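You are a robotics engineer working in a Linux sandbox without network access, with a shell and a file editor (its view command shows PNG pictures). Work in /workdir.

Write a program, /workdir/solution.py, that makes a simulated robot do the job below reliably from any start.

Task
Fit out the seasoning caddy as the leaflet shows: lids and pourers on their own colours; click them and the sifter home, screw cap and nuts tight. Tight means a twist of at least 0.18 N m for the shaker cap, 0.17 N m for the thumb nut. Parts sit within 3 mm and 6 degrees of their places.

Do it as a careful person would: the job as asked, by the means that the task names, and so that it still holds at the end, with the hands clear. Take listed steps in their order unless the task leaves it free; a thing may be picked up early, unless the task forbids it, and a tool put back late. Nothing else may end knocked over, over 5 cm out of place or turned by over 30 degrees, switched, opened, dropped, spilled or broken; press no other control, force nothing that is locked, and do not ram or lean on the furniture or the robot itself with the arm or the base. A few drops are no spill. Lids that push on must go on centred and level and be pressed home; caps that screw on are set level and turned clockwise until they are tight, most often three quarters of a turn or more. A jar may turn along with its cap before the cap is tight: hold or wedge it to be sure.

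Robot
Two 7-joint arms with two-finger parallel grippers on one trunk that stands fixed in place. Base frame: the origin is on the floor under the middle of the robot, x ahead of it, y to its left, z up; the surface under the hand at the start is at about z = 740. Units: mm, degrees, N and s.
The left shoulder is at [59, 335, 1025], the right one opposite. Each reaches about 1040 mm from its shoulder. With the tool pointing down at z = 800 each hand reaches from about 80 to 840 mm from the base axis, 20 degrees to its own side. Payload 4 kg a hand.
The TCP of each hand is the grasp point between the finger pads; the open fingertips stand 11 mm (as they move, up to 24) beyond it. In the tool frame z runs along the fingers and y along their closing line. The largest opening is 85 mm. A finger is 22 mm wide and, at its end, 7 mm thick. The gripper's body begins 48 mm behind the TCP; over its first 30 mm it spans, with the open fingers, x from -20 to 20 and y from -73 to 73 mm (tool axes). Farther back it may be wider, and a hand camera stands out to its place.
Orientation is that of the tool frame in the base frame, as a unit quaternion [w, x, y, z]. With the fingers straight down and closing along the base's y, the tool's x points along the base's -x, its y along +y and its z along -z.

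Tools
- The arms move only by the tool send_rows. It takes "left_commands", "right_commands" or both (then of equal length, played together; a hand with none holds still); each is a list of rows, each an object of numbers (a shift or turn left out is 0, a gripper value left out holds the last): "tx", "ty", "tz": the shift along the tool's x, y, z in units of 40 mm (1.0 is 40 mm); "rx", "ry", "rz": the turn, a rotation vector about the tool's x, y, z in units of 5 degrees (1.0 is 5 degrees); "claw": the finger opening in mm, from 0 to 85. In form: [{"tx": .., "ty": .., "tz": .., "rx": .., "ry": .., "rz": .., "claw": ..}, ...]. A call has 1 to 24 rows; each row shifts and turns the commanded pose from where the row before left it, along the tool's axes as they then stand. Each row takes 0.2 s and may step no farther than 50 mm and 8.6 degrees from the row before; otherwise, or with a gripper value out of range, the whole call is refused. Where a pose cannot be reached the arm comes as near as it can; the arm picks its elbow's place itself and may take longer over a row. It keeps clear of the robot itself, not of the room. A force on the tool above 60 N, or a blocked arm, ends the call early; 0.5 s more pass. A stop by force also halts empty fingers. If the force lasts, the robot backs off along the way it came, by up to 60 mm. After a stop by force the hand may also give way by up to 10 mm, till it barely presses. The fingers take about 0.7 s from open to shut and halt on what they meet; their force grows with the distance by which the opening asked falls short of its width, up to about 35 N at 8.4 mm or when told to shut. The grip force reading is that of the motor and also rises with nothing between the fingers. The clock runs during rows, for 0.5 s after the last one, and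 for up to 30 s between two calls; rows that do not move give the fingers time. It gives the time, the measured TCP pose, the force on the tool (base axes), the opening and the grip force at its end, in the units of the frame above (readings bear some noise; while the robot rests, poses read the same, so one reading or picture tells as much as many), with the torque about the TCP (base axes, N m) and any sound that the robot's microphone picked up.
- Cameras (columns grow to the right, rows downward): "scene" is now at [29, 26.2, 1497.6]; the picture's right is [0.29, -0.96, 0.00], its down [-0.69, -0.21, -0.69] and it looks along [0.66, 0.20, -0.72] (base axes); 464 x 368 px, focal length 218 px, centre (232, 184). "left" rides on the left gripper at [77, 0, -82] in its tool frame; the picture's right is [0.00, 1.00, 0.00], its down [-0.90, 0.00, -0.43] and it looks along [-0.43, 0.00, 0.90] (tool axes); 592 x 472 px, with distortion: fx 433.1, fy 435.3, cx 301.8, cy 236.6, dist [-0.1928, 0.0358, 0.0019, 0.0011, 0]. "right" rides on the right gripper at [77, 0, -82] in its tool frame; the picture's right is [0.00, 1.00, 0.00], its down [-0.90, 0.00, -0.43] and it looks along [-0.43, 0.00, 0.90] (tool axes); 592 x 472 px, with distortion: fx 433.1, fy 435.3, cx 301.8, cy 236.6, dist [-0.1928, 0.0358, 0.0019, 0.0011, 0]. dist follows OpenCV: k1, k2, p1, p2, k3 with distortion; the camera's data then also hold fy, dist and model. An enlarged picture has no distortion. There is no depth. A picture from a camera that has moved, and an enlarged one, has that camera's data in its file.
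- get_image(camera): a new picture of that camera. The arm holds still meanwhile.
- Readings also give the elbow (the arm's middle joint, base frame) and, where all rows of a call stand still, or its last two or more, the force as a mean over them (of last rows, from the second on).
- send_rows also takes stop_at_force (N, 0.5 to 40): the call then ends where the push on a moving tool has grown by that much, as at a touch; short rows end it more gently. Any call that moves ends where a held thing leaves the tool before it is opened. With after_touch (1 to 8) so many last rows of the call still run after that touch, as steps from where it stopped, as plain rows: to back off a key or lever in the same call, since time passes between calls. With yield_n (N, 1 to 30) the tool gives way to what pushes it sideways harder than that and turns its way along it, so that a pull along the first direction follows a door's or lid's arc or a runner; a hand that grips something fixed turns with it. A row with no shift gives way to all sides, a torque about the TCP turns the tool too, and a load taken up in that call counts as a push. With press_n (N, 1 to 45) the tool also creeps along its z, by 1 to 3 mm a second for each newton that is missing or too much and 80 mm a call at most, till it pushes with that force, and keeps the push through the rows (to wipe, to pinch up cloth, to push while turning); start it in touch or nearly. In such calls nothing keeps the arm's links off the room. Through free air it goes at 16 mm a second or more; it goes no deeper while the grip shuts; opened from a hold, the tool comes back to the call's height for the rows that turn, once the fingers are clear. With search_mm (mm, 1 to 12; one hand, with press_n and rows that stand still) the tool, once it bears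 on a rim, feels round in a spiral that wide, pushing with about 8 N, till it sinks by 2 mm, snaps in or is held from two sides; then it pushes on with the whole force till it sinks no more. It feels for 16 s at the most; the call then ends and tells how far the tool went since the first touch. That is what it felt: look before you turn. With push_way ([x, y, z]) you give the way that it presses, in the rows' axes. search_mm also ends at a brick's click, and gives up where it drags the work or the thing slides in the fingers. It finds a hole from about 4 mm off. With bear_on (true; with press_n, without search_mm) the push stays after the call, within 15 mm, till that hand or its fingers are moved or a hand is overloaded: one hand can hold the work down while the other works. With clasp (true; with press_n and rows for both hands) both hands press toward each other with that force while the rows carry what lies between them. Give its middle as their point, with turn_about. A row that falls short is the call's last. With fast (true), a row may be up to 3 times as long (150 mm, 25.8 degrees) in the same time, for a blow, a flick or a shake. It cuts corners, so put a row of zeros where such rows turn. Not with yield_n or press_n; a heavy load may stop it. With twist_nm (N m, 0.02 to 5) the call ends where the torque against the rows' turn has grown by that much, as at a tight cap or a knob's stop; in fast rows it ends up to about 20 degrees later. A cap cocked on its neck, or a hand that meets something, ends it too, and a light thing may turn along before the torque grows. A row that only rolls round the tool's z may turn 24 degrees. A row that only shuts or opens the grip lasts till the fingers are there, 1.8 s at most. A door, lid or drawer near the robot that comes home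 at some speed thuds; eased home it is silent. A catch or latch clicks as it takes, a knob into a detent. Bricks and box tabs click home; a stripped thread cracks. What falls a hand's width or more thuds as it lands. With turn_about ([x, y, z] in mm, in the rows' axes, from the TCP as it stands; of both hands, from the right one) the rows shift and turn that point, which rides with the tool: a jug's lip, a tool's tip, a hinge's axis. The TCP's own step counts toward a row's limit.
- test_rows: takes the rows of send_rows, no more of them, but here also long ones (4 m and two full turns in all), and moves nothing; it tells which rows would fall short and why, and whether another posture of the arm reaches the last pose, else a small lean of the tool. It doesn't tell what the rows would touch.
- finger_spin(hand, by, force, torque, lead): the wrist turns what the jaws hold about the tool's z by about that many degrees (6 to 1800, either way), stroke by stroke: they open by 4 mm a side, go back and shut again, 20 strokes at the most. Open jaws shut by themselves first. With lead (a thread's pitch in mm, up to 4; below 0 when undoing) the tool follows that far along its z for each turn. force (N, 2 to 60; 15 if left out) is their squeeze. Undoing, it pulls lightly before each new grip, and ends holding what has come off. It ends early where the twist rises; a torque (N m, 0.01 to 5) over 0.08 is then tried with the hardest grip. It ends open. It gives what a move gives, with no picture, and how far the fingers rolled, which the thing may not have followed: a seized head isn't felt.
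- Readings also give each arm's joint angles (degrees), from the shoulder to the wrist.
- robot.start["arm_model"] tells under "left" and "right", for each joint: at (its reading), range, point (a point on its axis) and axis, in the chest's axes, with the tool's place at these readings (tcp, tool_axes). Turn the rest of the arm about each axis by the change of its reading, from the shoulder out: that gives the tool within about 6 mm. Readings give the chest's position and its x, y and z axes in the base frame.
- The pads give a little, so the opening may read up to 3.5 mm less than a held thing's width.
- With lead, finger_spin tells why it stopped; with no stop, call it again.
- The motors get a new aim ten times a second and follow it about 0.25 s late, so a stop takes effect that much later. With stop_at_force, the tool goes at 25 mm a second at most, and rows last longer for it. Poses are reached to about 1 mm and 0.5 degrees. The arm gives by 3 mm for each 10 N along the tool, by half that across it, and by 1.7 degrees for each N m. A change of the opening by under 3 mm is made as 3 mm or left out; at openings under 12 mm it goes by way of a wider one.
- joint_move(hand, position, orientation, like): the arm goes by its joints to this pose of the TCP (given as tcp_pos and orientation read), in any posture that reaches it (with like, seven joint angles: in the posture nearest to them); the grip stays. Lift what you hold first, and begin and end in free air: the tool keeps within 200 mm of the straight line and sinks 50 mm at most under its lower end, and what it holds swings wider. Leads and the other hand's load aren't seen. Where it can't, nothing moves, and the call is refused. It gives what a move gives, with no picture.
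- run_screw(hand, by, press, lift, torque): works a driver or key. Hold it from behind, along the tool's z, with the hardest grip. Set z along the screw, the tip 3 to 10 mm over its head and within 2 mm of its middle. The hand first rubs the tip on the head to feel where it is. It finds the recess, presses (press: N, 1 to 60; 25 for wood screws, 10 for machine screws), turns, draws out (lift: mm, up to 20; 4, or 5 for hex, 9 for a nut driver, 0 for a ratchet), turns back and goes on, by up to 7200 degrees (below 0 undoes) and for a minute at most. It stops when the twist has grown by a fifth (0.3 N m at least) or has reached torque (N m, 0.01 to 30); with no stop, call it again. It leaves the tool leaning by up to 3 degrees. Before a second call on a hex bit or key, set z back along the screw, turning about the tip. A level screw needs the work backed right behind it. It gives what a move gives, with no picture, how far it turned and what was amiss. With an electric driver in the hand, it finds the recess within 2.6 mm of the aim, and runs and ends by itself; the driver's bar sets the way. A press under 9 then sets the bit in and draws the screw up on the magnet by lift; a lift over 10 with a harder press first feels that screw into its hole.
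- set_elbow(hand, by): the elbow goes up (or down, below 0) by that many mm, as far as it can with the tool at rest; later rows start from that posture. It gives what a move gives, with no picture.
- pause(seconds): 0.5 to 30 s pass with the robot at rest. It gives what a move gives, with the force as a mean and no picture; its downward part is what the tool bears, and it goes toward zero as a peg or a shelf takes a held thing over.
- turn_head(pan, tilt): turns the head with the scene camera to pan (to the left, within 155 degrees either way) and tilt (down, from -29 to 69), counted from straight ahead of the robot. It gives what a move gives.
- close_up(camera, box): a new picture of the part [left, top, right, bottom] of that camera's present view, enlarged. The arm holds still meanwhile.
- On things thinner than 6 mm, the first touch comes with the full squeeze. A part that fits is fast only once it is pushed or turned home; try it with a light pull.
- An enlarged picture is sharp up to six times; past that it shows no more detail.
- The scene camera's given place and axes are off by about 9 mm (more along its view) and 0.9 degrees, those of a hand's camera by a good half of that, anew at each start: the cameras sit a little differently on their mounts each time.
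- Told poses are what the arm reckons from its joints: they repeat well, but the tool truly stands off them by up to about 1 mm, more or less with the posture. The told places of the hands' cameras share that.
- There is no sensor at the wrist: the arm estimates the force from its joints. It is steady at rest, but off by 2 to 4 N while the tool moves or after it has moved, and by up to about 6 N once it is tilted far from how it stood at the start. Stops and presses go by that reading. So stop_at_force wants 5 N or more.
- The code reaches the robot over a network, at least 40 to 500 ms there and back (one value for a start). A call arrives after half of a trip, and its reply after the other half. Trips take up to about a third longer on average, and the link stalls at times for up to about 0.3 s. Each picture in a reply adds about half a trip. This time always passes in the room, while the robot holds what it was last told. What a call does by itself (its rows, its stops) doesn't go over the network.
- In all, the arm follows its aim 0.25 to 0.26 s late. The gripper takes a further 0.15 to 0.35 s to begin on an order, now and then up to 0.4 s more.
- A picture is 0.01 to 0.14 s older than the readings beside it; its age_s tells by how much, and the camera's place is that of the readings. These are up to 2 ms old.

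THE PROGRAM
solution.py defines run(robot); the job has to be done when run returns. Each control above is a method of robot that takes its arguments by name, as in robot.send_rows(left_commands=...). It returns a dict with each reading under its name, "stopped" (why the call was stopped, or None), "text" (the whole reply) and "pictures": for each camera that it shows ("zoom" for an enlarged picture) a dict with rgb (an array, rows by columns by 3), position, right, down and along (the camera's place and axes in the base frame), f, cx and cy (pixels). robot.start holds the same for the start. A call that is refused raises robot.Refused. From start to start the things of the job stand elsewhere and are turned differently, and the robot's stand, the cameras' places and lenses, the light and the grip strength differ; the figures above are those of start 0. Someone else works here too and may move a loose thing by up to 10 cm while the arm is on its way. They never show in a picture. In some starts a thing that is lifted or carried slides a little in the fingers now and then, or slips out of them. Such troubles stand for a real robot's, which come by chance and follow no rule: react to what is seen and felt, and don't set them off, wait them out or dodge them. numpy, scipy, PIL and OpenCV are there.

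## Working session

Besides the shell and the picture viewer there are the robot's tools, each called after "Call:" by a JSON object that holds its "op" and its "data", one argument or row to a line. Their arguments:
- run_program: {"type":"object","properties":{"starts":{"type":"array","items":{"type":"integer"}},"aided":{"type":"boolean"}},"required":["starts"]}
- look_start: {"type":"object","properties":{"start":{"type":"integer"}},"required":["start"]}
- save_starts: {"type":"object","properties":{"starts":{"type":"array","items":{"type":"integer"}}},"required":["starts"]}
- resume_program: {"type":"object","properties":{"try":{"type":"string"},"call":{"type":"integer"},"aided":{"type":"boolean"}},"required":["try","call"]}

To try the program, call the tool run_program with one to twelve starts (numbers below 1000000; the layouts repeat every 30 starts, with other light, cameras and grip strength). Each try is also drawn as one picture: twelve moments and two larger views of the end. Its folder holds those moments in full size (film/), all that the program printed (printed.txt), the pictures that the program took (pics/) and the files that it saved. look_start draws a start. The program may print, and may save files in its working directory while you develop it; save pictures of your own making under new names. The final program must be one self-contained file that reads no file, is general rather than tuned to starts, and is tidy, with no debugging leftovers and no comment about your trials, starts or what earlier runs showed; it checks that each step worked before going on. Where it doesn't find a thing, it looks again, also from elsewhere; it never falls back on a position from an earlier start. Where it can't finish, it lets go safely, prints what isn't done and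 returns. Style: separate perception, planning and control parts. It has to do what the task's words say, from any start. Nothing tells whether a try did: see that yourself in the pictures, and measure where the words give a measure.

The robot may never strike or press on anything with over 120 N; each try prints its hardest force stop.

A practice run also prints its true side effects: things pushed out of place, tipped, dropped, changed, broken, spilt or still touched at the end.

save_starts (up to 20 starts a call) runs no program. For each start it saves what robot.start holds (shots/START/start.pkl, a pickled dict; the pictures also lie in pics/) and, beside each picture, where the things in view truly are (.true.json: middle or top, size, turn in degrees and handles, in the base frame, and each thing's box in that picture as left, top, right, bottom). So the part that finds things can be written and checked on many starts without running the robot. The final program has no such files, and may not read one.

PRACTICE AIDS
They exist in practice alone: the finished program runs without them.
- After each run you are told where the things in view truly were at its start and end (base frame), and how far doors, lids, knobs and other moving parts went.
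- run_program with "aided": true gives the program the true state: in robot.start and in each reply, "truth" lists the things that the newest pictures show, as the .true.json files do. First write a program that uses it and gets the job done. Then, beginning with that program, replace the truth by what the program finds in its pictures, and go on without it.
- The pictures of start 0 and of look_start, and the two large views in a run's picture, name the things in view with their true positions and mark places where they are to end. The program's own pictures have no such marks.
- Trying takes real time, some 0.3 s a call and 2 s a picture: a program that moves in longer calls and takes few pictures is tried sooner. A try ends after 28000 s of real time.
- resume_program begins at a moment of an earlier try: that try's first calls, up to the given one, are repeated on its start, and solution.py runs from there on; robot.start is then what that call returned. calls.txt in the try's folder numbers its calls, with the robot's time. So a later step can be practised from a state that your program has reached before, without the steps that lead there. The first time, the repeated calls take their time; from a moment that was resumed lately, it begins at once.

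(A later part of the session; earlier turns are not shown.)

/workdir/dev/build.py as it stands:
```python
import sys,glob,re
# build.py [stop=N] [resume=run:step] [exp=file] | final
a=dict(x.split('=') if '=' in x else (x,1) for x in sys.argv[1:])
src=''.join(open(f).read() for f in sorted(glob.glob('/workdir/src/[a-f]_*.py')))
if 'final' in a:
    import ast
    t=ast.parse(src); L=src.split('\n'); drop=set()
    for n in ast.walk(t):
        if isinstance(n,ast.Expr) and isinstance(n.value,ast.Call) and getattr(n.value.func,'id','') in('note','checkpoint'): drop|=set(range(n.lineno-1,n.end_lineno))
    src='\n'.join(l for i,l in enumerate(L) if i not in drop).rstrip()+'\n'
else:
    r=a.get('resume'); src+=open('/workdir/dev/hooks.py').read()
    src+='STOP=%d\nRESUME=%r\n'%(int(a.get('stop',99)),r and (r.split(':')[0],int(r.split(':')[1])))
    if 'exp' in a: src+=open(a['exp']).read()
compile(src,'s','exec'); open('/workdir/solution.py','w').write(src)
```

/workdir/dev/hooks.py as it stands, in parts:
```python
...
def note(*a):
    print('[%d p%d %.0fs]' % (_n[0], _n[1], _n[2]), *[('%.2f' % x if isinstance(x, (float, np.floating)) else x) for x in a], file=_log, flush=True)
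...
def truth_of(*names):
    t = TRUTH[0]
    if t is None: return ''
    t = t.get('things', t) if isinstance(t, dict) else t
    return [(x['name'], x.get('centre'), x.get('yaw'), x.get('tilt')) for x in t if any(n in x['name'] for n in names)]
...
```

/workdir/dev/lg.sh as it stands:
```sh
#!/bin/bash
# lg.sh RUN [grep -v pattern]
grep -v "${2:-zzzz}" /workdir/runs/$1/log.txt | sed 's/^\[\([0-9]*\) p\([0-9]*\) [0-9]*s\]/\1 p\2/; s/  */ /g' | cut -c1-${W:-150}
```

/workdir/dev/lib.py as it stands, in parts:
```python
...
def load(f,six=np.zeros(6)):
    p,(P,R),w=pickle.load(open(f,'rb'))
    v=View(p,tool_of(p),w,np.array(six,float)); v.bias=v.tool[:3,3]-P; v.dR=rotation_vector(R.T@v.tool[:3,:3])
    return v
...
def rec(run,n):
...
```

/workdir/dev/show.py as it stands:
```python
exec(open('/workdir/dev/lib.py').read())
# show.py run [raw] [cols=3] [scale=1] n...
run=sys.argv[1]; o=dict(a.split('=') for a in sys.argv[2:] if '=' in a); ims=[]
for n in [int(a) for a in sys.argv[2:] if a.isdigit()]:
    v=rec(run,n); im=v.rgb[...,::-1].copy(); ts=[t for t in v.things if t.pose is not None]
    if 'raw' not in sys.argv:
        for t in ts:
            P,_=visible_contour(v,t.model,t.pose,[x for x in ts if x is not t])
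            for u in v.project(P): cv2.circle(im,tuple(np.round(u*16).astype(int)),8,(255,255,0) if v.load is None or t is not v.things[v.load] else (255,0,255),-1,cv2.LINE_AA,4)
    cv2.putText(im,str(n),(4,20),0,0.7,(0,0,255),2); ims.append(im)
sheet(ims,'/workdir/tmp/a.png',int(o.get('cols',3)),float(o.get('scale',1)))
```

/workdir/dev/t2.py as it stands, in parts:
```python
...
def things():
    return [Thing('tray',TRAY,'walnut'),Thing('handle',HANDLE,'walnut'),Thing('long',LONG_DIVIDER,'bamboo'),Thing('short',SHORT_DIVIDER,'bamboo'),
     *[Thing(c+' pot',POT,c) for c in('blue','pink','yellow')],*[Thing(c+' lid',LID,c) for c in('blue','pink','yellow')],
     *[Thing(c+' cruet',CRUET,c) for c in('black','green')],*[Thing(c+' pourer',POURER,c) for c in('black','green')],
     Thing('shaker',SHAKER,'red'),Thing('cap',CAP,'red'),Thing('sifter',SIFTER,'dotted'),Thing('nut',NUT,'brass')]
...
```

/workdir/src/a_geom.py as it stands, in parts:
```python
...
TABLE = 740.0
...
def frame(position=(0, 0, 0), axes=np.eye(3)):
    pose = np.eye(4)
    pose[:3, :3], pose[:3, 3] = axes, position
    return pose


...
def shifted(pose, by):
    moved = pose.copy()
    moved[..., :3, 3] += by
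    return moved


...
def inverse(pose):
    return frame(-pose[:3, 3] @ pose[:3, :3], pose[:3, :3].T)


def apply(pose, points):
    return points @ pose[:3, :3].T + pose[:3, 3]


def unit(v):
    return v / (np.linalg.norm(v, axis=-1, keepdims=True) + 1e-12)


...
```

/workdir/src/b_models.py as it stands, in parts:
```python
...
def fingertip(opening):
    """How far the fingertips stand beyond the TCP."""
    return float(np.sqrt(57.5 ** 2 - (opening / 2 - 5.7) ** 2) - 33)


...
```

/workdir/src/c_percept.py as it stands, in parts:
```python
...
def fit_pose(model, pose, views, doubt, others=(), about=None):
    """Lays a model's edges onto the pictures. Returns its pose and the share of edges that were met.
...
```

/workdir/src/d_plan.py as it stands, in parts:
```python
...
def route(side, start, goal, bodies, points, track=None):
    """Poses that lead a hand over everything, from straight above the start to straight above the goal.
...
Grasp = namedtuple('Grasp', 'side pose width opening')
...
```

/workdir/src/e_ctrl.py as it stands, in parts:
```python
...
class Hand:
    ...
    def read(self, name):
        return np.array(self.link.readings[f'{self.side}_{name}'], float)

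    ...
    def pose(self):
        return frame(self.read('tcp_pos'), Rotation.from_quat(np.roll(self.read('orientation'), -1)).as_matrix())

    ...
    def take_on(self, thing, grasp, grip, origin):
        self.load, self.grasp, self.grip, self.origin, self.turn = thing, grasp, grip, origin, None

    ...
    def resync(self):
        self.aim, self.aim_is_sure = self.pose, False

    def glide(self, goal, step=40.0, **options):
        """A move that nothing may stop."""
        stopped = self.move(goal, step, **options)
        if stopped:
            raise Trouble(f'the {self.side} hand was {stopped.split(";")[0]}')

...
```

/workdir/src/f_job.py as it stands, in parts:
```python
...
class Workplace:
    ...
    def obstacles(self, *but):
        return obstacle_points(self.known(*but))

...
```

Call:
{"op": "run_program", "data": {
  "starts": [2]
}}

```text
start 2: the program ran to its end; ended at 355 s after 202 calls; force stops 0; side effects: none; picture: runs/028_start2/film.png
truly, at the start (base frame, mm): caddy tray middle [613.0, 217.0, 764.0], turned -87.0 degrees; long divider middle [578.0, 445.0, 767.0], turned 8.0 degrees; short divider middle [573.0, 487.0, 767.0], turned 8.0 degrees; short divider middle [567.0, 529.0, 767.0], turned 8.0 degrees; salt pot middle [667.0, -221.0, 772.0], turned -90.0 degrees; sugar pot middle [710.0, -2.0, 772.0], turned -108.0 degrees; pepper pot middle [674.0, -100.0, 772.0], turned -111.0 degrees; soy cruet middle [772.0, -123.0, 785.0], turned -87.0 degrees; vinegar cruet middle [813.0, -43.0, 785.0], turned -111.0 degrees; chilli shaker middle [770.0, -236.0, 780.0], turned -109.0 degrees; carrying handle middle [781.0, 190.0, 801.0], turned -92.0 degrees; pot lid middle [582.0, -114.0, 753.0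], turned -96.0 degrees; pot lid middle [571.0, -227.0, 753.0], turned -91.0 degrees; pot lid middle [623.0, -5.0, 753.0], turned -100.0 degrees; pourer middle [532.0, -11.0, 755.0], turned -65.0 degrees; pourer middle [472.0, -62.0, 755.0], turned -52.0 degrees
truly, at the end (base frame, mm): caddy tray middle [563.0, 453.0, 779.0], turned -79.0 degrees; long divider middle [564.0, 453.0, 782.0], turned -79.0 degrees; short divider middle [558.0, 487.0, 799.0], turned 12.0 degrees; short divider middle [560.0, 573.0, 767.0], turned 10.0 degrees; salt pot middle [667.0, -221.0, 772.0], turned -90.0 degrees; sugar pot middle [710.0, -2.0, 772.0], turned -108.0 degrees; pepper pot middle [674.0, -100.0, 772.0], turned -111.0 degrees; soy cruet middle [772.0, -123.0, 785.0], turned -87.0 degrees; vinegar cruet middle [813.0, -43.0, 785.0], turned -111.0 degrees; chilli shaker middle [770.0, -236.0, 780.0], turned -109.0 degrees; carrying handle middle [781.0, 190.0, 801.0], turned -92.0 degrees; pot lid middle [582.0, -114.0, 753.0], turned -96.0 degrees; pot lid middle [571.0, -227.0, 753.0], turned -91.0 degrees; pot lid middle [623.0, -5.0, 753.0], turned -100.0 degrees; pourer middle [532.0, -11.0, 755.0], turned -65.0 degrees; pourer middle [472.0, -62.0, 755.0], turned -52.0 degrees
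Setback with the long divider: it does not sit in its slot.
Setback with the short divider: it did not go into its slot.
Setback with the short divider: it did not go into its slot.
Setback with the short divider: the tray is not where it was.
Setback with the short divider: the tray is not where it was.
Setback with the short divider: the tray is not where it was.
Setback with the short divider: the tray is not where it was.
Setback with the short divider: the tray is not where it was.
Stopped: the short divider could not be fitted. Not done: short divider, short divider, black cruet, green cruet, shaker, black pourer, green pourer, sifter, cap, blue pot, pink pot, yellow pot, blue lid, pink lid, yellow lid, handle, thumb nut, thumb nut
```

```bash
cd /workdir && bash dev/lg.sh 028_start2 found | head -120
```

```text
18 p7 camera left [-1.78 1.66 -8.37 -0.39 -0.39 0.14] [-0.71 0.67 -0.05] [613.77 217.38 740.25] -87.35 0.70
34 p13 camera right [ 2.72 0.71 12.57 -0.38 -0.53 -0.38] [ 0.06 1.59 -0.48] [615.13 216.91 740.1 ] -87.31 0.72
39 p15 =========== step 0 long divider call 39 real 123
39 p15 pick long divider left 6 [578.94 445.3 792.44 187.89 0. -0. ]
47 p16 grip 5.90 39.8
48 p17 refresh long divider [-0.51 -0.48 0. ] -0.18 0.80
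48 p17 held [-0.78 0.4 -0.31]
49 p17 route True [[577, 444, 38], [534, 381, 62], [493, 316, 45], [499, 239, 46], [567, 213, 106]]
52 p18 slide 0.81 0.83 [ 0.04 -1.07 1.05] [-0.01 -0.98 -0. ]
52 p18 refresh tray [-0.32 -0.02 0. ] -0.00 0.79
54 p18 miss [ 0.29 -0.42 -0.13] [-0.04 -0. -0.18]
55 p18 slide to -3.50 50 [-3.07 -0.09 49.31] [0.1 0. 0.1]
56 p18 slide to -3.50 29.11 [-2.98 -0.3 28.91] [-1.1 0.1 0.9]
57 p19 refresh tray [0.31 0.01 0. ] -0.10 0.59
58 p19 slide to 1.00 29.11 [-0.04 0.36 28.71] [-0.2 2.4 1.5]
59 p20 refresh tray [-0.36 -0.04 0. ] -0.20 0.67
60 p20 slide to 3.00 29.11 [ 3.63 0.67 28.91] [-1.3 2. 0.2]
61 p21 refresh tray [0.39 0. 0. ] 0.15 0.61
62 p21 slide to 5.00 29.11 [ 6.09 -0.33 29.11] [-1.6 1.1 0.2]
63 p22 refresh tray [0.11 0. 0. ] 0.00 0.55
64 p22 slide to 7.00 29.11 [ 6.91 0.02 29.01] [-2.1 1.7 0.7]
65 p23 refresh tray [ 0.13 -0.01 0. ] -0.02 0.62
66 p23 slide to 6.69 29.11 [ 7.4 -0.03 29.01] [-1.6 2.5 1.3]
67 p23 slide to 6.69 19 [ 7.02 -0.3 18.97] [-1.3 -1. 1.3]
68 p23 slide to 6.69 -0.50 [6.77 0.05 0.37] [ 0. 1.2 -0.8]
74 p24 refresh tray [ 0.33 -7.94 0. ] 0.18 0.71
74 p24 seated 0.79 0.82 0.81
74 p24 TROUBLE it does not sit in its slot
78 p25 refresh tray [ 0.04 -0.15 0. ] 0.02 0.70
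81 p26 refresh tray [0.08 0.12 0. ] 0.03 0.75
96 p31 hunt long divider [614.31 210.33 760. ] 5 0.28 [614.82 209.75 747.22] 0.00 
96 p31 pick long divider left 6 [614.82 209.75 793.66 92.58 -0. -0. ]
102 p32 grip 5.90 40.3
103 p33 refresh long divider [-0.43 -0.86 0. ] -0.13 0.85
103 p33 held [1.37 0.34 0.34]
104 p33 route True [[614, 208, 70], [614, 209, 118]]
107 p34 slide 0.82 0.84 [-0.15 1.12 0.45] [ 0. -0.98 -0. ]
107 p34 refresh tray [-0.48 -0.03 0. ] -0.10 0.77
109 p34 miss [ 0.48 -0.28 0.03] [0.07 0.03 0.08]
110 p34 slide to -3.50 50 [-3.54 -0.29 49.62] [ 0.3 -0.3 0.4]
111 p34 slide to -3.50 29.11 [-3.55 -0.49 28.72] [ 0.2 0.3 -2.1]
112 p35 refresh tray [-0.02 -0.03 0. ] -0.19 0.71
113 p35 slide to 1.00 29.11 [ 0.29 -0.18 29.02] [-0.4 -1.5 0.4]
114 p36 refresh tray [ 0.2 -0.01 0. ] 0.03 0.72
115 p36 slide to 3.00 29.11 [ 2.49 -0.67 29.12] [-0.3 -0.9 1.2]
116 p37 refresh tray [-0. -0.01 0. ] 0.04 0.54
117 p37 slide to 5.00 29.11 [ 4.16 0.12 28.93] [ 0.4 -2. 1.6]
118 p38 refresh tray [-0.09 -0.03 0. ] -0.04 0.59
119 p38 slide to 7.00 29.11 [ 6.42 -0.72 28.62] [-1.3 -1.4 0.1]
120 p39 refresh tray [ 0.45 -0.01 0. ] -0.09 0.66
121 p39 slide to 6.25 29.11 [ 6.02 -0.08 28.61] [-1.6 -0.2 0.6]
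122 p39 slide to 6.25 19 [ 5.78 -0.83 18.92] [-1.3 -0.8 1.3]
123 p39 slide to 6.25 -0.50 [ 5.65 -0.7 3.52] [-0.4 -0.5 6.6]
129 p40 refresh tray [0.7 7.72 0. ] 0.18 0.71
129 p40 seated 0.82 0.81 0.79
129 p40 =========== step 1 short divider call 129 real 379
129 p40 pick short divider left 6 [594.51 489.57 792.44 187.95 0. -0. ]
135 p41 grip 5.90 40.3
136 p42 refresh short divider [1. 0.42 0. ] 0.18 0.64
136 p42 held [0.83 0.42 0.42]
137 p42 route True [[573, 486, 36], [570, 414, 50], [564, 343, 62], [596, 277, 118]]
140 p43 slide 0.48 0.69 [1.28 0.68 3.02] [ 0.14 -3.49 0. ]
140 p43 refresh tray [ 0.41 -0.93 0. ] -0.53 0.38
140 p43 route True [[615, 254, 153], [599, 239, 210], [583, 224, 245]]
143 p44 refresh tray [ 1.04 -9.74 0. ] -0.49 0.52
143 p44 refresh tray [-0. -0.01 0. ] 0.00 0.52
143 p44 route True [[582, 224, 245], [596, 233, 209], [610, 243, 152]]
146 p45 slide 0.74 0.75 [0.52 0.1 0.08] [0.08 0.48 0.01]
146 p45 refresh tray [ 0.11 -8.58 0. ] -0.03 0.70
148 p45 miss [-0.24 0.05 -0.64] [ 0.03 0.08 -0.12]
149 p45 slide to -3.50 50 [-2.83 0.3 49.67] [-0.3 -0.5 0.6]
150 p45 <send_rows> stopped in row 14 (left hand): the force on the tool changed by as much as was asked; the commanded pose now lies on the row's lin
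150 p45 slide to -3.50 26.06 [-3.05 -0.2 37.67] [-0.2 1.8 0.9]
150 p45 TROUBLE it did not go into its slot
151 p45 route True [[612, 235, 130], [600, 223, 186], [589, 211, 245]]
154 p46 refresh tray [-0.11 0.49 0. ] 0.00 0.73
154 p46 route True [[584, 206, 245], [597, 221, 209], [610, 235, 152]]
157 p47 slide 0.56 0.76 [-2.4 -0.32 -3.36] [ 0.02 -2.61 0. ]
157 p47 refresh tray [ 0.02 -0.43 0. ] 0.02 0.73
159 p47 miss [ 0.09 -0.03 0.47] [ 0.23 0.05 -0.14]
160 p47 slide to -3.50 50 [-3.06 -0.02 49.94] [-0.8 -0.5 0.7]
161 p47 slide to -3.50 26.06 [-1.65 -0.07 32.68] [-0.5 1.2 10. ]
162 p48 refresh tray [0.14 0.05 0. ] 0.08 0.58
163 p48 slide to 1.00 26.06 [ 0.67 -0.3 31.87] [-2.5 2. 8.1]
164 p49 refresh tray [0.39 0.11 0. ] 0.04 0.54
165 p49 slide to 3.00 26.06 [ 2.69 -0.49 28.72] [-1.5 -0.2 5.4]
166 p50 refresh tray [-0.96 0.3 0. ] -0.37 0.51
167 p50 slide to 5.00 26.06 [ 4.11 -0.88 28.52] [-2.2 0.4 7.1]
168 p51 refresh tray [ 0.52 -0.02 0. ] -0.09 0.51
169 p51 slide to 7.00 26.06 [ 6.92 -0.85 28.19] [-2.9 0.3 4.8]
170 p52 refresh tray [3.13 0.07 0. ] -0.15 0.54
171 p52 slide to 3.49 26.06 [ 3.7 -0.71 28.13] [-2.8 0.3 4.8]
172 p52 slide to 3.49 19 [ 6.15 -0.76 25.54] [-0.8 0.8 10. ]
173 p52 <send_rows> stopped in row 5 (left hand): the force on the tool changed by as much as was asked; the commanded pose now lies on the row's line
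173 p52 slide to 3.49 -0.50 [ 6.24 -0.99 24.93] [1. 0.8 1.2]
173 p52 TROUBLE it did not go into its slot
174 p52 route True [[623, 235, 124], [607, 224, 182], [592, 212, 241]]
177 p53 refresh tray [-4.62 -3.37 0. ] 1.49 0.09
177 p53 refresh tray [ 7.26 -12.86 0. ] 7.93 0.10
177 p53 refresh tray [11.04 0.3 0. ] -3.30 0.16
177 p53 refresh tray [ 4.15 -7.33 0. ] -0.35 0.17
177 p53 refresh tray [-8.6 -4.01 0. ] 1.81 0.11
177 p53 TROUBLE the tray is not where it was
177 p53 route True [[586, 208, 241], [532, 245, 205], [522, 311, 146], [540, 376, 86], [575, 433, 44]]
182 p53 down [-2.31 1.93 -3.25] [ 5.8 -4.6 34. ]
184 p53 <send_rows> stopped in row 4 (left hand): the held thing left the tool; the commanded pose is now the measured one | stopped in row 4 (left ha
188 p54 refresh tray [ 1.11 -2.75 0. ] 1.49 0.04
188 p54 refresh tray [-0.74 -2.27 0. ] -0.60 0.04
188 p54 refresh tray [-0.65 3.34 0. ] 2.86 0.11
188 p54 refresh tray [-0.55 3.2 0. ] -2.96 0.11
188 p54 refresh tray [-0.5 2.94 0. ] -0.06 0.11
188 p54 TROUBLE the tray is not where it was
192 p55 refresh tray [ 0.37 -2.13 0. ] 1.06 0.16
192 p55 refresh tray [-0.3 9.97 0. ] -1.14 0.17
192 p55 refresh tray [-3.01 -7.07 0. ] 0.77 0.34
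192 p55 refresh tray [2.54 1.79 0. ] 3.39 0.31
192 p55 refresh tray [-2.99 -7.07 0. ] -2.21 0.34
192 p55 TROUBLE the tray is not where it was
196 p56 refresh tray [-2.15 -9.96 0. ] -1.97 0.38
196 p56 refresh tray [ 0.02 -16.88 0. ] -2.45 0.39
```

View /workdir/runs/028_start2/film.png

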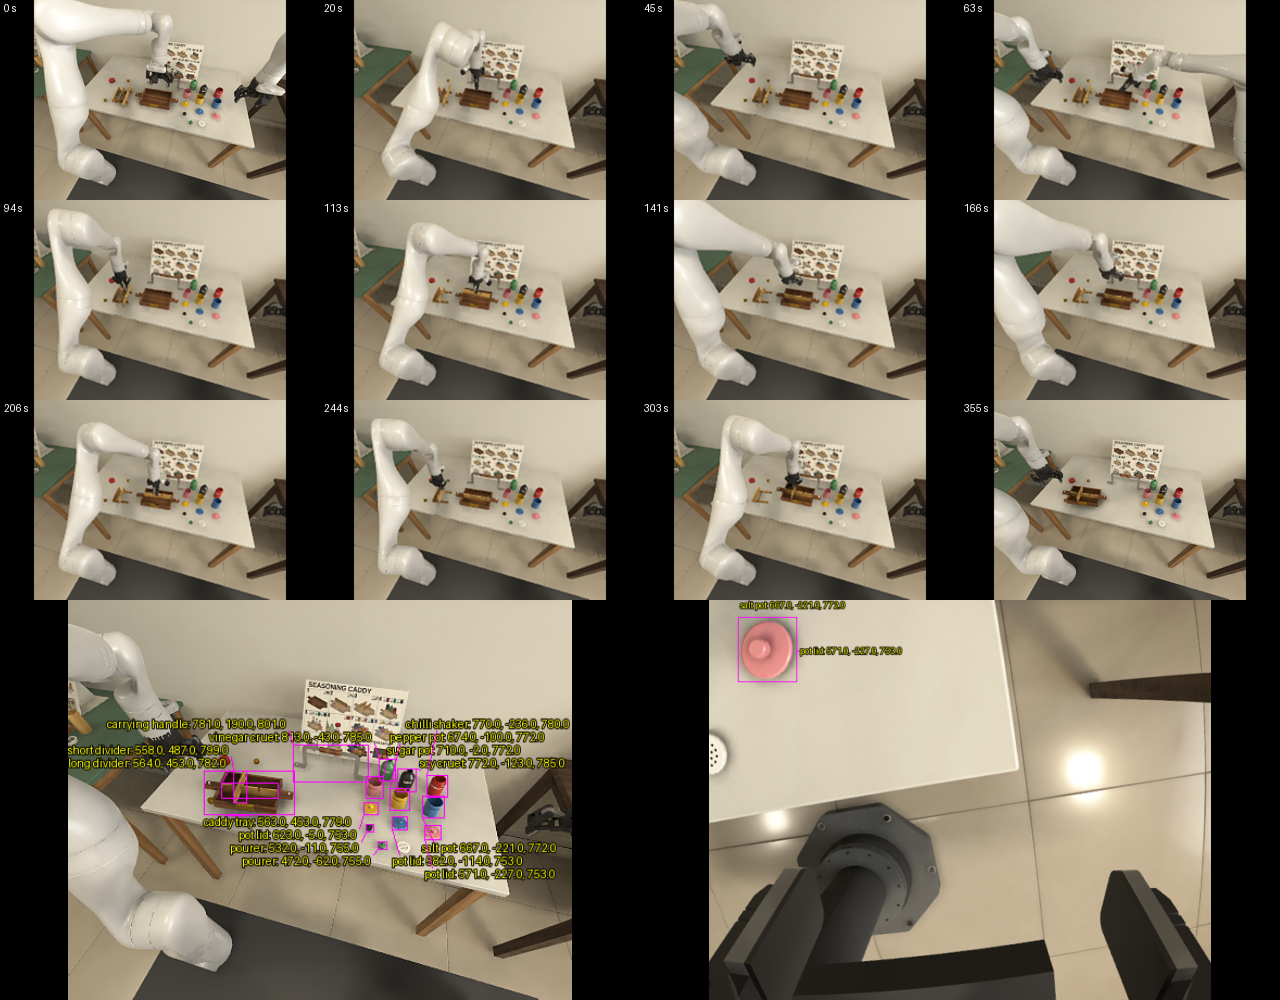

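```bash
cd /workdir && python3 dev/show.py 028_start2 cols=3 scale=0.8 18 19 23 24 43 45 47 48 52; grep -n "def fit_divider" -A42 old/src_c/f_job.py
```

```text
270:    def fit_divider(self, divider, place):
271-        """One end goes in first and feels for its wall, so that the other is sure to clear its own."""
272-        hand, goal = self.take(divider, self.tray.pose @ place, ['left'], (0, 10, 20))
273-        local = inverse(self.tray.pose) @ goal
274-        goal = self.bring(hand, goal, self.tray, 50)
275-        half = divider.model.cloud[:, 0].max()
276-        slant = rotation(Y * np.degrees(4 / half))
277-
278-        def lower(along, height, axes=np.eye(3), step=1.5):
279-            stopped = hand.move(goal @ frame((along, 0, height), axes) @ inverse(hand.grip), step, 1.0,
280-                                touching=True, stop_at_force=10)
281-            note('lower', along, height, (inverse(goal) @ hand.pose @ hand.grip)[:3, 3], hand.read('force'), hand.read('moment'))
282-            return stopped
283-
284-        lower(-2, 46, slant, 4) or lower(-2, 27, slant) or lower(1.7, 27, slant, 1) or lower(1.7, 23) or lower(1.2, -0.5, step=2)
285-        self.release(hand, goal)
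286-        self.tray.mount(divider, goal)
287-        self.check_tray()
288-
289-    def stand_jar(self, jar, place):
290-        hand, goal = self.take(jar, self.tray.pose @ place, ['right', 'left'], range(0, 55, 5))
291-        goal = self.bring(hand, goal, self.tray, 52)
292-        self.lower(hand, goal)
293-        self.release(hand, goal)
294-        view = hand.look()
295-        self.refresh(self.tray, view)
296-        self.refresh(jar, view)
297-        note('placed', (inverse(self.tray.pose @ place) @ jar.pose)[:3, 3])
298-        self.tray.mount(jar, jar.pose)
299-
300-    def set_on(self, closure, jar, height, entry):
301-        """Lays a closure loosely on its jar, where it rests at about that height."""
302-        hand, goal = self.take(closure, frame(jar.position + Z * height), ['left', 'right'], range(0, 45, 5))
303-        rest = self.lower(hand, self.bring(hand, goal, jar, entry))
304-        self.release(hand, rest)
305-        jar.mount(closure, rest)
306-
307-    def click_on(self, closure, jar):
308-        depth, top, opening = {POURER: (8, 20.3, 13), SIFTER: (7, 11.3, 13), LID: (6.7, 25.5, 0)}[closure.model]
309-        if not closure.is_fitted:
310-            self.link.sounds.clear()
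311-            self.set_on(closure, jar, jar.model.height - depth + 1.5, depth + 4)
312-        hand, seat = self.left, jar.model.height - depth
```

View /workdir/tmp/a.png

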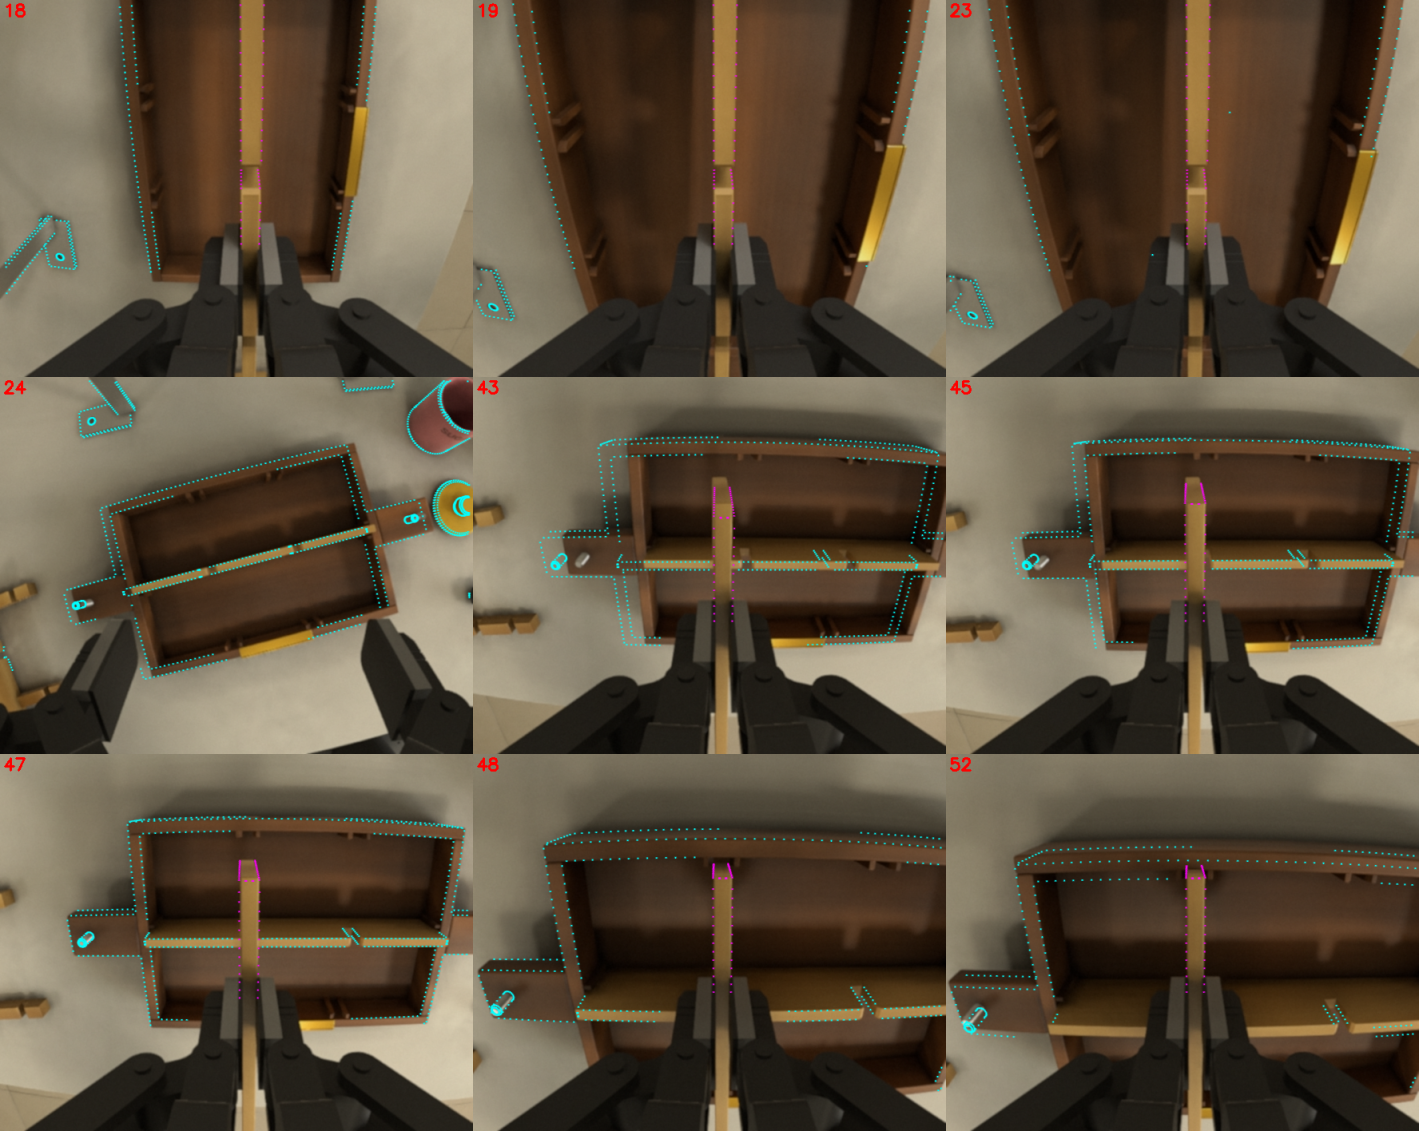

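```bash
cd /workdir && python3 dev/show.py 028_start2 cols=3 scale=0.8 25 34 39 40 41 42; bash dev/lg.sh 028_start2 found | sed -n '62,66p'; sed -n '120,141p' runs/028_start2/calls.txt | cut -c1-150
```

```text
140 p43 slide 0.48 0.69 [1.28 0.68 3.02] [ 0.14 -3.49 0. ]
140 p43 refresh tray [ 0.41 -0.93 0. ] -0.53 0.38
140 p43 route True [[615, 254, 153], [599, 239, 210], [583, 224, 245]]
143 p44 refresh tray [ 1.04 -9.74 0. ] -0.49 0.52
143 p44 refresh tray [-0. -0.01 0. ] 0.00 0.52
120 214.5 s get_image
121 215.7 s send_rows
122 218.1 s send_rows
123 220.9 s send_rows
124 222.8 s send_rows
125 224.5 s send_rows
126 225.7 s send_rows
127 226.9 s send_rows
128 230.4 s send_rows
129 230.7 s get_image
130 233.5 s send_rows
131 234.5 s send_rows
132 234.9 s get_image
133 236.2 s send_rows
134 238.8 s send_rows
135 240.3 s send_rows
136 240.6 s get_image
137 242.4 s send_rows
138 243.7 s send_rows
139 247.0 s send_rows
140 247.4 s get_image
141 249.0 s send_rows
```

View /workdir/tmp/a.png

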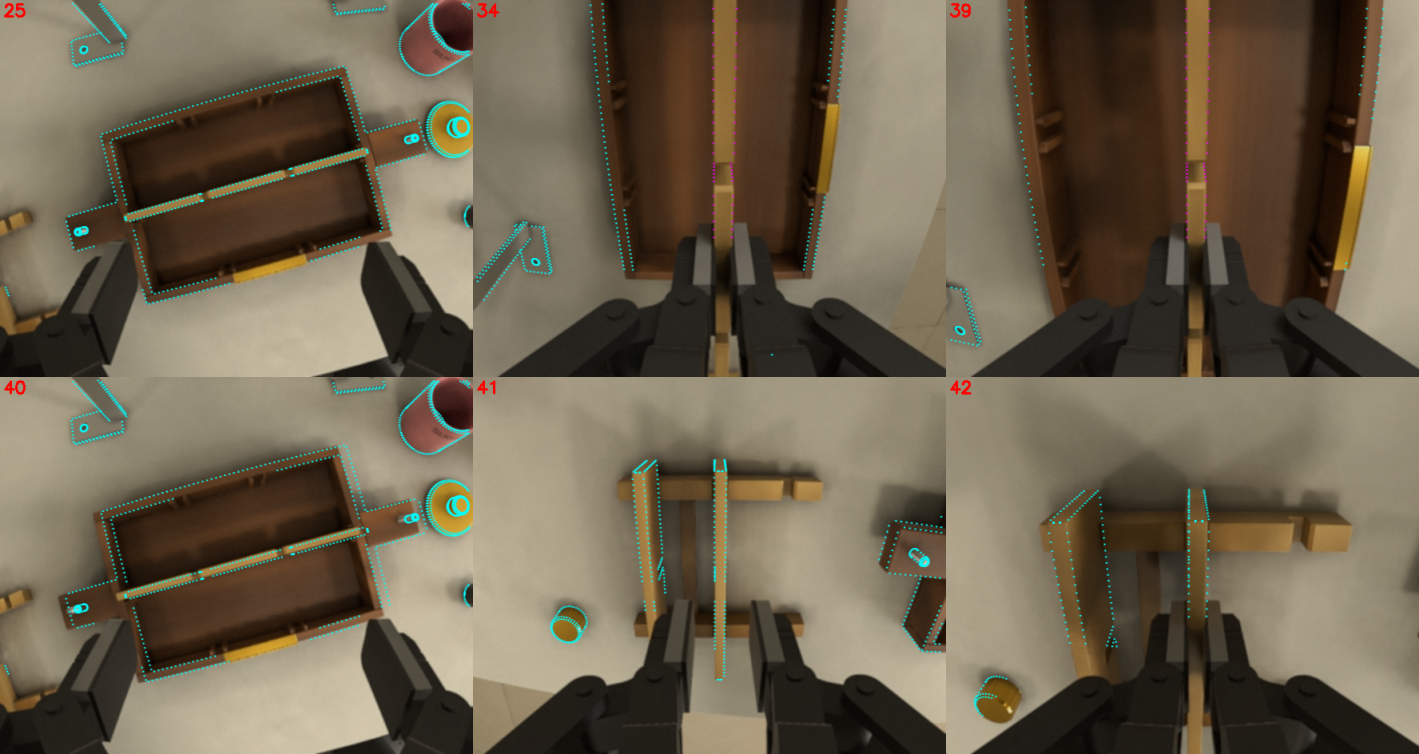

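```bash
cd /workdir && cat > dev/x8.py <<'EOF'
def EXPERIMENT(job, robot):
    h = job.left; d = pickle.load(open('/workdir/runs/028_start2/v/042.pkl','rb'))
    for t,p in zip(job.things, d['poses']): t.pose = p
    th = job.shorts[0]; h.resync(); 
    d = pickle.load(open('/workdir/runs/028_start2/v/043.pkl','rb'))
    h.take_on(th, Grasp('left', inverse(d['grip']), 6, 22), d['grip'], th.pose)
    def T():
        robot.get_image(camera='scene'); note(h.pose[:3,3], truth_of('caddy', 'divider'))
    T()
    goal = d['tool']
    points, bodies = job.obstacles(), h.bodies(6)
    track = job.ground.track(*[(pose @ h.grip)[:2, 3] for pose in (h.aim, goal)], points[::4])
    way = route('left', h.aim, goal, bodies, points[::2], track)
    for w in way: note((w@h.grip)[:3,3]-Z*TABLE)
    for k in range(0, len(way), 4):
        h.glide(way[min(k+3,len(way)-1)], 25, via=way[k:k+3]); T()
EOF
python3 dev/build.py resume=028_start2:1 exp=dev/x8.py
```

```text
(no output)
```

Call:
{"op": "resume_program", "data": {
  "try": "028_start2",
  "call": 138,
  "aided": true
}}

```text
start 2: the program ran to its end; ended at 255 s after 11 calls; force stops 0; side effects: caddy cross0 is still touched; picture: runs/029_start2/film.png
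truly, at the start (base frame, mm): caddy tray middle [613.0, 217.0, 764.0], turned -87.0 degrees; long divider middle [578.0, 445.0, 767.0], turned 8.0 degrees; short divider middle [573.0, 487.0, 767.0], turned 8.0 degrees; short divider middle [567.0, 529.0, 767.0], turned 8.0 degrees; salt pot middle [667.0, -221.0, 772.0], turned -90.0 degrees; sugar pot middle [710.0, -2.0, 772.0], turned -108.0 degrees; pepper pot middle [674.0, -100.0, 772.0], turned -111.0 degrees; soy cruet middle [772.0, -123.0, 785.0], turned -87.0 degrees; vinegar cruet middle [813.0, -43.0, 785.0], turned -111.0 degrees; chilli shaker middle [770.0, -236.0, 780.0], turned -109.0 degrees; carrying handle middle [781.0, 190.0, 801.0], turned -92.0 degrees; pot lid middle [582.0, -114.0, 753.0], turned -96.0 degrees; pot lid middle [571.0, -227.0, 753.0], turned -91.0 degrees; pot lid middle [623.0, -5.0, 753.0], turned -100.0 degrees; pourer middle [532.0, -11.0, 755.0], turned -65.0 degrees; pourer middle [472.0, -62.0, 755.0], turned -52.0 degrees
truly, at the end (base frame, mm): caddy tray middle [615.0, 206.0, 764.0], turned -88.0 degrees; long divider middle [616.0, 206.0, 767.0], turned -88.0 degrees; short divider middle [613.0, 254.0, 863.0], turned 3.0 degrees; short divider middle [567.0, 528.0, 767.0], turned 8.0 degrees; salt pot middle [667.0, -221.0, 772.0], turned -90.0 degrees; sugar pot middle [710.0, -2.0, 772.0], turned -108.0 degrees; pepper pot middle [674.0, -100.0, 772.0], turned -111.0 degrees; soy cruet middle [772.0, -123.0, 785.0], turned -87.0 degrees; vinegar cruet middle [813.0, -43.0, 785.0], turned -111.0 degrees; chilli shaker middle [770.0, -236.0, 780.0], turned -109.0 degrees; carrying handle middle [781.0, 190.0, 801.0], turned -92.0 degrees; pot lid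 middle [582.0, -114.0, 753.0], turned -96.0 degrees; pot lid middle [571.0, -227.0, 753.0], turned -91.0 degrees; pot lid middle [623.0, -5.0, 753.0], turned -100.0 degrees; pourer middle [532.0, -11.0, 755.0], turned -65.0 degrees; pourer middle [472.0, -62.0, 755.0], turned -52.0 degrees
```

```bash
cd /workdir && W=260 bash dev/lg.sh $(ls runs | tail -1)
```

```text
130 p40 [594.4 489.6 823.5] [('caddy tray', [614.0, 217.0, 764.0], -87.0, 0), ('long divider', [615.0, 217.0, 767.0], -87.0, 0), ('short divider', [573.0, 487.0, 782.0], 8.0, 1), ('short divider', [567.0, 528.0, 767.0], 8.0, 0)]
130 p40 [573.47 486.29 36.66]
130 p40 [575.23 471.68 36.66]
130 p40 [576.55 457.01 36.66]
130 p40 [576.47 442.31 36.03]
130 p40 [574.08 427.83 37.99]
130 p40 [569.61 413.84 49.99]
130 p40 [564.48 400.04 61.99]
130 p40 [560.44 385.93 61.99]
130 p40 [559.09 371.37 61.99]
130 p40 [560.74 356.8 61.99]
130 p40 [564.43 342.56 61.98]
130 p40 [569.16 328.62 69.4 ]
130 p40 [574.61 314.95 81.4 ]
130 p40 [580.85 301.62 93.39]
130 p40 [588.1 288.81 105.39]
130 p40 [596.11 276.46 117.39]
130 p40 [604.5 264.36 117.39]
130 p40 [613.13 252.44 117.39]
132 p40 [597.1 445.4 821.8] [('caddy tray', [614.0, 217.0, 764.0], -87.0, 0), ('long divider', [615.0, 217.0, 767.0], -87.0, 0), ('short divider', [576.0, 443.0, 781.0], 7.0, 1), ('short divider', [567.0, 528.0, 767.0], 8.0, 0)]
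134 p40 [581.4 387.9 849.8] [('caddy tray', [614.0, 217.0, 764.0], -87.0, 0), ('long divider', [615.0, 217.0, 767.0], -87.0, 0), ('short divider', [561.0, 386.0, 808.0], 6.0, 1), ('short divider', [567.0, 528.0, 767.0], 8.0, 0)]
136 p40 [590.2 331.3 856. ] [('caddy tray', [615.0, 206.0, 764.0], -88.0, 0), ('long divider', [616.0, 206.0, 767.0], -88.0, 0), ('short divider', [569.0, 330.0, 815.0], 5.0, 1), ('short divider', [567.0, 528.0, 767.0], 8.0, 0)]
138 p40 [617. 277.5 905.1] [('caddy tray', [615.0, 206.0, 764.0], -88.0, 0), ('long divider', [616.0, 206.0, 767.0], -88.0, 0), ('short divider', [596.0, 278.0, 864.0], 3.0, 1), ('short divider', [567.0, 528.0, 767.0], 8.0, 0)]
140 p40 [634. 254.2 903.7] [('caddy tray', [615.0, 206.0, 764.0], -88.0, 0), ('long divider', [616.0, 206.0, 767.0], -88.0, 0), ('short divider', [613.0, 254.0, 863.0], 3.0, 1), ('short divider', [567.0, 528.0, 767.0], 8.0, 0)]
140 p40 END real 312
```

```bash
cd /workdir && cat > dev/t11.py <<'EOF'
exec(open('/workdir/dev/lib.py').read())
def sup(view, model, grip):
    closing = view.tool[:3, 1]; across = unit(np.cross(closing, Z))
    about = frame(apply(view.tool, Z * (fingertip(view.opening) - 10)), np.stack([across, closing, np.cross(across, closing)], 1))
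    pose = view.tool @ grip; out=[]
    out.append(fit_pose(model, pose, [view], (0.5, 0.3, 0.7, 0.2, 0.5, 0), (), about)[1])
    ds=[]
    for d in (2,7,12,17,22):
        p,s=fit_pose(model, shifted(pose,-Z*d), [view], (1, 0.3, 1.8, 0.2, 2, 0), (), about); out.append(s); ds.append((pose-p)[2,3])
    return np.array(out), ds
for run in sys.argv[1:]:
    for f in sorted(glob.glob(f'runs/{run}/v/*.pkl')):
        d=pickle.load(open(f,'rb'))
        if d['load'] is None or d['load']==1: continue
        n=int(f[-7:-4]); v=rec(run,n); th=v.things[v.load]
        if abs(v.opening-{2:6,3:6,4:6}.get(v.load, v.opening))>3: continue
        s,ds=sup(v,th.model,v.grip); k=s[1:].argmax()
        if s[1:].max()-s[0]>0.06 or s[0]<0.45: print(run[4:],n,v.load,'%.0f'%v.opening,s,'%.1f'%ds[k])
        else: print('.',end='')
EOF
(python3 dev/t11.py 028_start2 023_start0 023_start2 023_start3 023_start4 > tmp/o1.txt &  python3 dev/t11.py 023_start5 023_start6 023_start7 023_start8 > tmp/o2.txt; wait); cat tmp/o1.txt tmp/o2.txt
```

```text
............start2 43 3 6 [0.48 0.5  0.52 0.55 0.56 0.53] 15.5
..start2 46 3 6 [0.49 0.61 0.62 0.6  0.55 0.42] 6.4
start2 47 3 6 [0.56 0.73 0.79 0.77 0.64 0.65] 6.1
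start2 48 3 6 [0.74 0.81 0.79 0.62 0.59 0.56] 1.7
start2 49 3 6 [0.7  0.76 0.57 0.52 0.46 0.46] 1.6
start2 50 3 6 [0.58 0.67 0.56 0.53 0.43 0.33] 1.5
.start2 52 3 6 [0.57 0.64 0.56 0.53 0.44 0.34] 1.9
start2 53 3 6 [0.32 0.39 0.5  0.52 0.53 0.47] 16.0
.....start0 33 4 6 [0.76 0.91 0.69 0.55 0.5  0.39] 0.8
................start0 74 11 52 [0.61 0.73 0.31 0.26 0.33 0.34] -1.9
................start0 121 18 24 [0.65 0.72 0.21 0.35 0.34 0.33] -1.5
.....start2 24 3 6 [0.69 0.81 0.61 0.57 0.48 0.41] 0.1
...............start2 61 10 42 [0.37 0.4  0.31 0.32 0.21 0.18] -1.0
start2 62 10 42 [0.46 0.55 0.43 0.42 0.41 0.33] -1.1
.......start2 79 13 55 [0.41 0.56 0.32 0.26 0.25 0.21] -3.4
..................................................start5 30 3 6 [0.82 0.9  0.88 0.56 0.5  0.47] 1.8
.start5 35 4 6 [0.65 0.73 0.66 0.6  0.53 0.5 ] 1.2
.........................................start5 151 19 24 [0.75 0.81 0.59 0.28 0.3  0.29] -0.3
start5 152 19 24 [0.75 0.81 0.59 0.28 0.31 0.3 ] -0.3
..............................start7 23 3 6 [0.57 0.67 0.48 0.41 0.3  0.25] 0.6
start7 24 3 6 [0.66 0.77 0.55 0.5  0.43 0.36] 0.5
..............start7 54 8 25 [0.36 0.54 0.55 0.46 0.26 0.24] 5.3
start7 55 8 25 [0.42 0.54 0.29 0.26 0.15 0.19] 3.3
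.start7 57 8 25 [0.55 0.62 0.34 0.33 0.27 0.27] 1.4
start7 58 8 25 [0.38 0.54 0.55 0.48 0.24 0.24] 5.2
start7 59 8 25 [0.43 0.53 0.3  0.25 0.28 0.17] 3.0
.start7 61 8 25 [0.37 0.55 0.56 0.47 0.22 0.2 ] 5.3
start7 62 8 25 [0.42 0.54 0.3  0.26 0.14 0.18] 3.2
......
```

```bash
cd /workdir && python3 - <<'EOF'
import cv2,numpy as np
def c(run,n): return cv2.resize(cv2.imread(f'runs/{run}/v/{n:03d}.png')[90:400,220:400],None,fx=1.5,fy=1.5,interpolation=cv2.INTER_CUBIC)
cv2.imwrite('tmp/a.png',np.vstack([np.hstack([c('028_start2',n) for n in (42,43,44,45,47)]),np.hstack([c('023_start7',n) for n in (52,53,54,55,57)])]))
EOF
bash dev/lg.sh 023_start7 | sed -n '/step 6/,/step 7/p' | head -30
```

```text
169 p47 =========== step 6 black pourer call 169 real 442
169 p47 plan black pourer left [450.09 87.22 772.57] 150.00 [ 0. -0. 0.]
172 p48 found black pourer 0.47 [449.44 88.3 740. ] 0.00
175 p48 grip 25.20 30.1
176 p49 refresh black pourer [-0.1 0.09 0. ] 0.00 0.57
176 p49 in hand support 0.64
176 p49 held [ 0.11 0.11 32.42] seen [-0.6 0.05 1.74] [0.02 1.96 0. ]
179 p50 in hand support 0.64
179 p50 slide [ 0.33 -0.02 -0.4 ] [-0. -0.11 0. ]
179 p50 refresh black cruet [-0.1 1.01 0. ] -0.00 0.44
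182 p51 in hand support 0.61
182 p51 slide [ 1.3 -0.12 -2.3 ] [-0.01 -1.4 -0. ]
182 p51 miss [ 1.58 -1.19 2.25] [ 0.63 1.13 -0.17]
185 p52 in hand support 0.60
185 p52 slide [ 1.06 0.03 -2.61] [-0.03 -2.63 -0. ]
185 p52 miss [ 1.13 -0.77 3.05] [ 1.34 2.47 -0.17]
188 p53 in hand support 0.59
188 p53 slide [ 0.14 0.06 -0.18] [-0.03 -0.04 0. ]
188 p53 miss [ 0.2 -0.02 0.2 ] [-0.21 -0.03 -0.15]
190 p53 down [ 0.17 -0.41 4.76] [-2. -0.3 8.7]
190 p53 TROUBLE the black pourer did not go down
193 p54 refresh tray [-0.32 0.83 0. ] 0.11 0.74
195 p55 in hand support 0.57
195 p55 slide [-1.5 0.05 2.2 ] [-0. 0.46 -0. ]
195 p55 refresh black cruet [-1.88 -0.75 0. ] -0.00 0.42
198 p56 in hand support 0.61
198 p56 slide [ 1.42 0.04 -2.02] [-0.03 -0.32 0. ]
198 p56 miss [ 1.86 -0.93 2.36] [-0.07 0.16 0.03]
201 p57 in hand support 0.62
201 p57 slide [ 0.22 0. -0.23] [-0.03 0.02 0. ]
```

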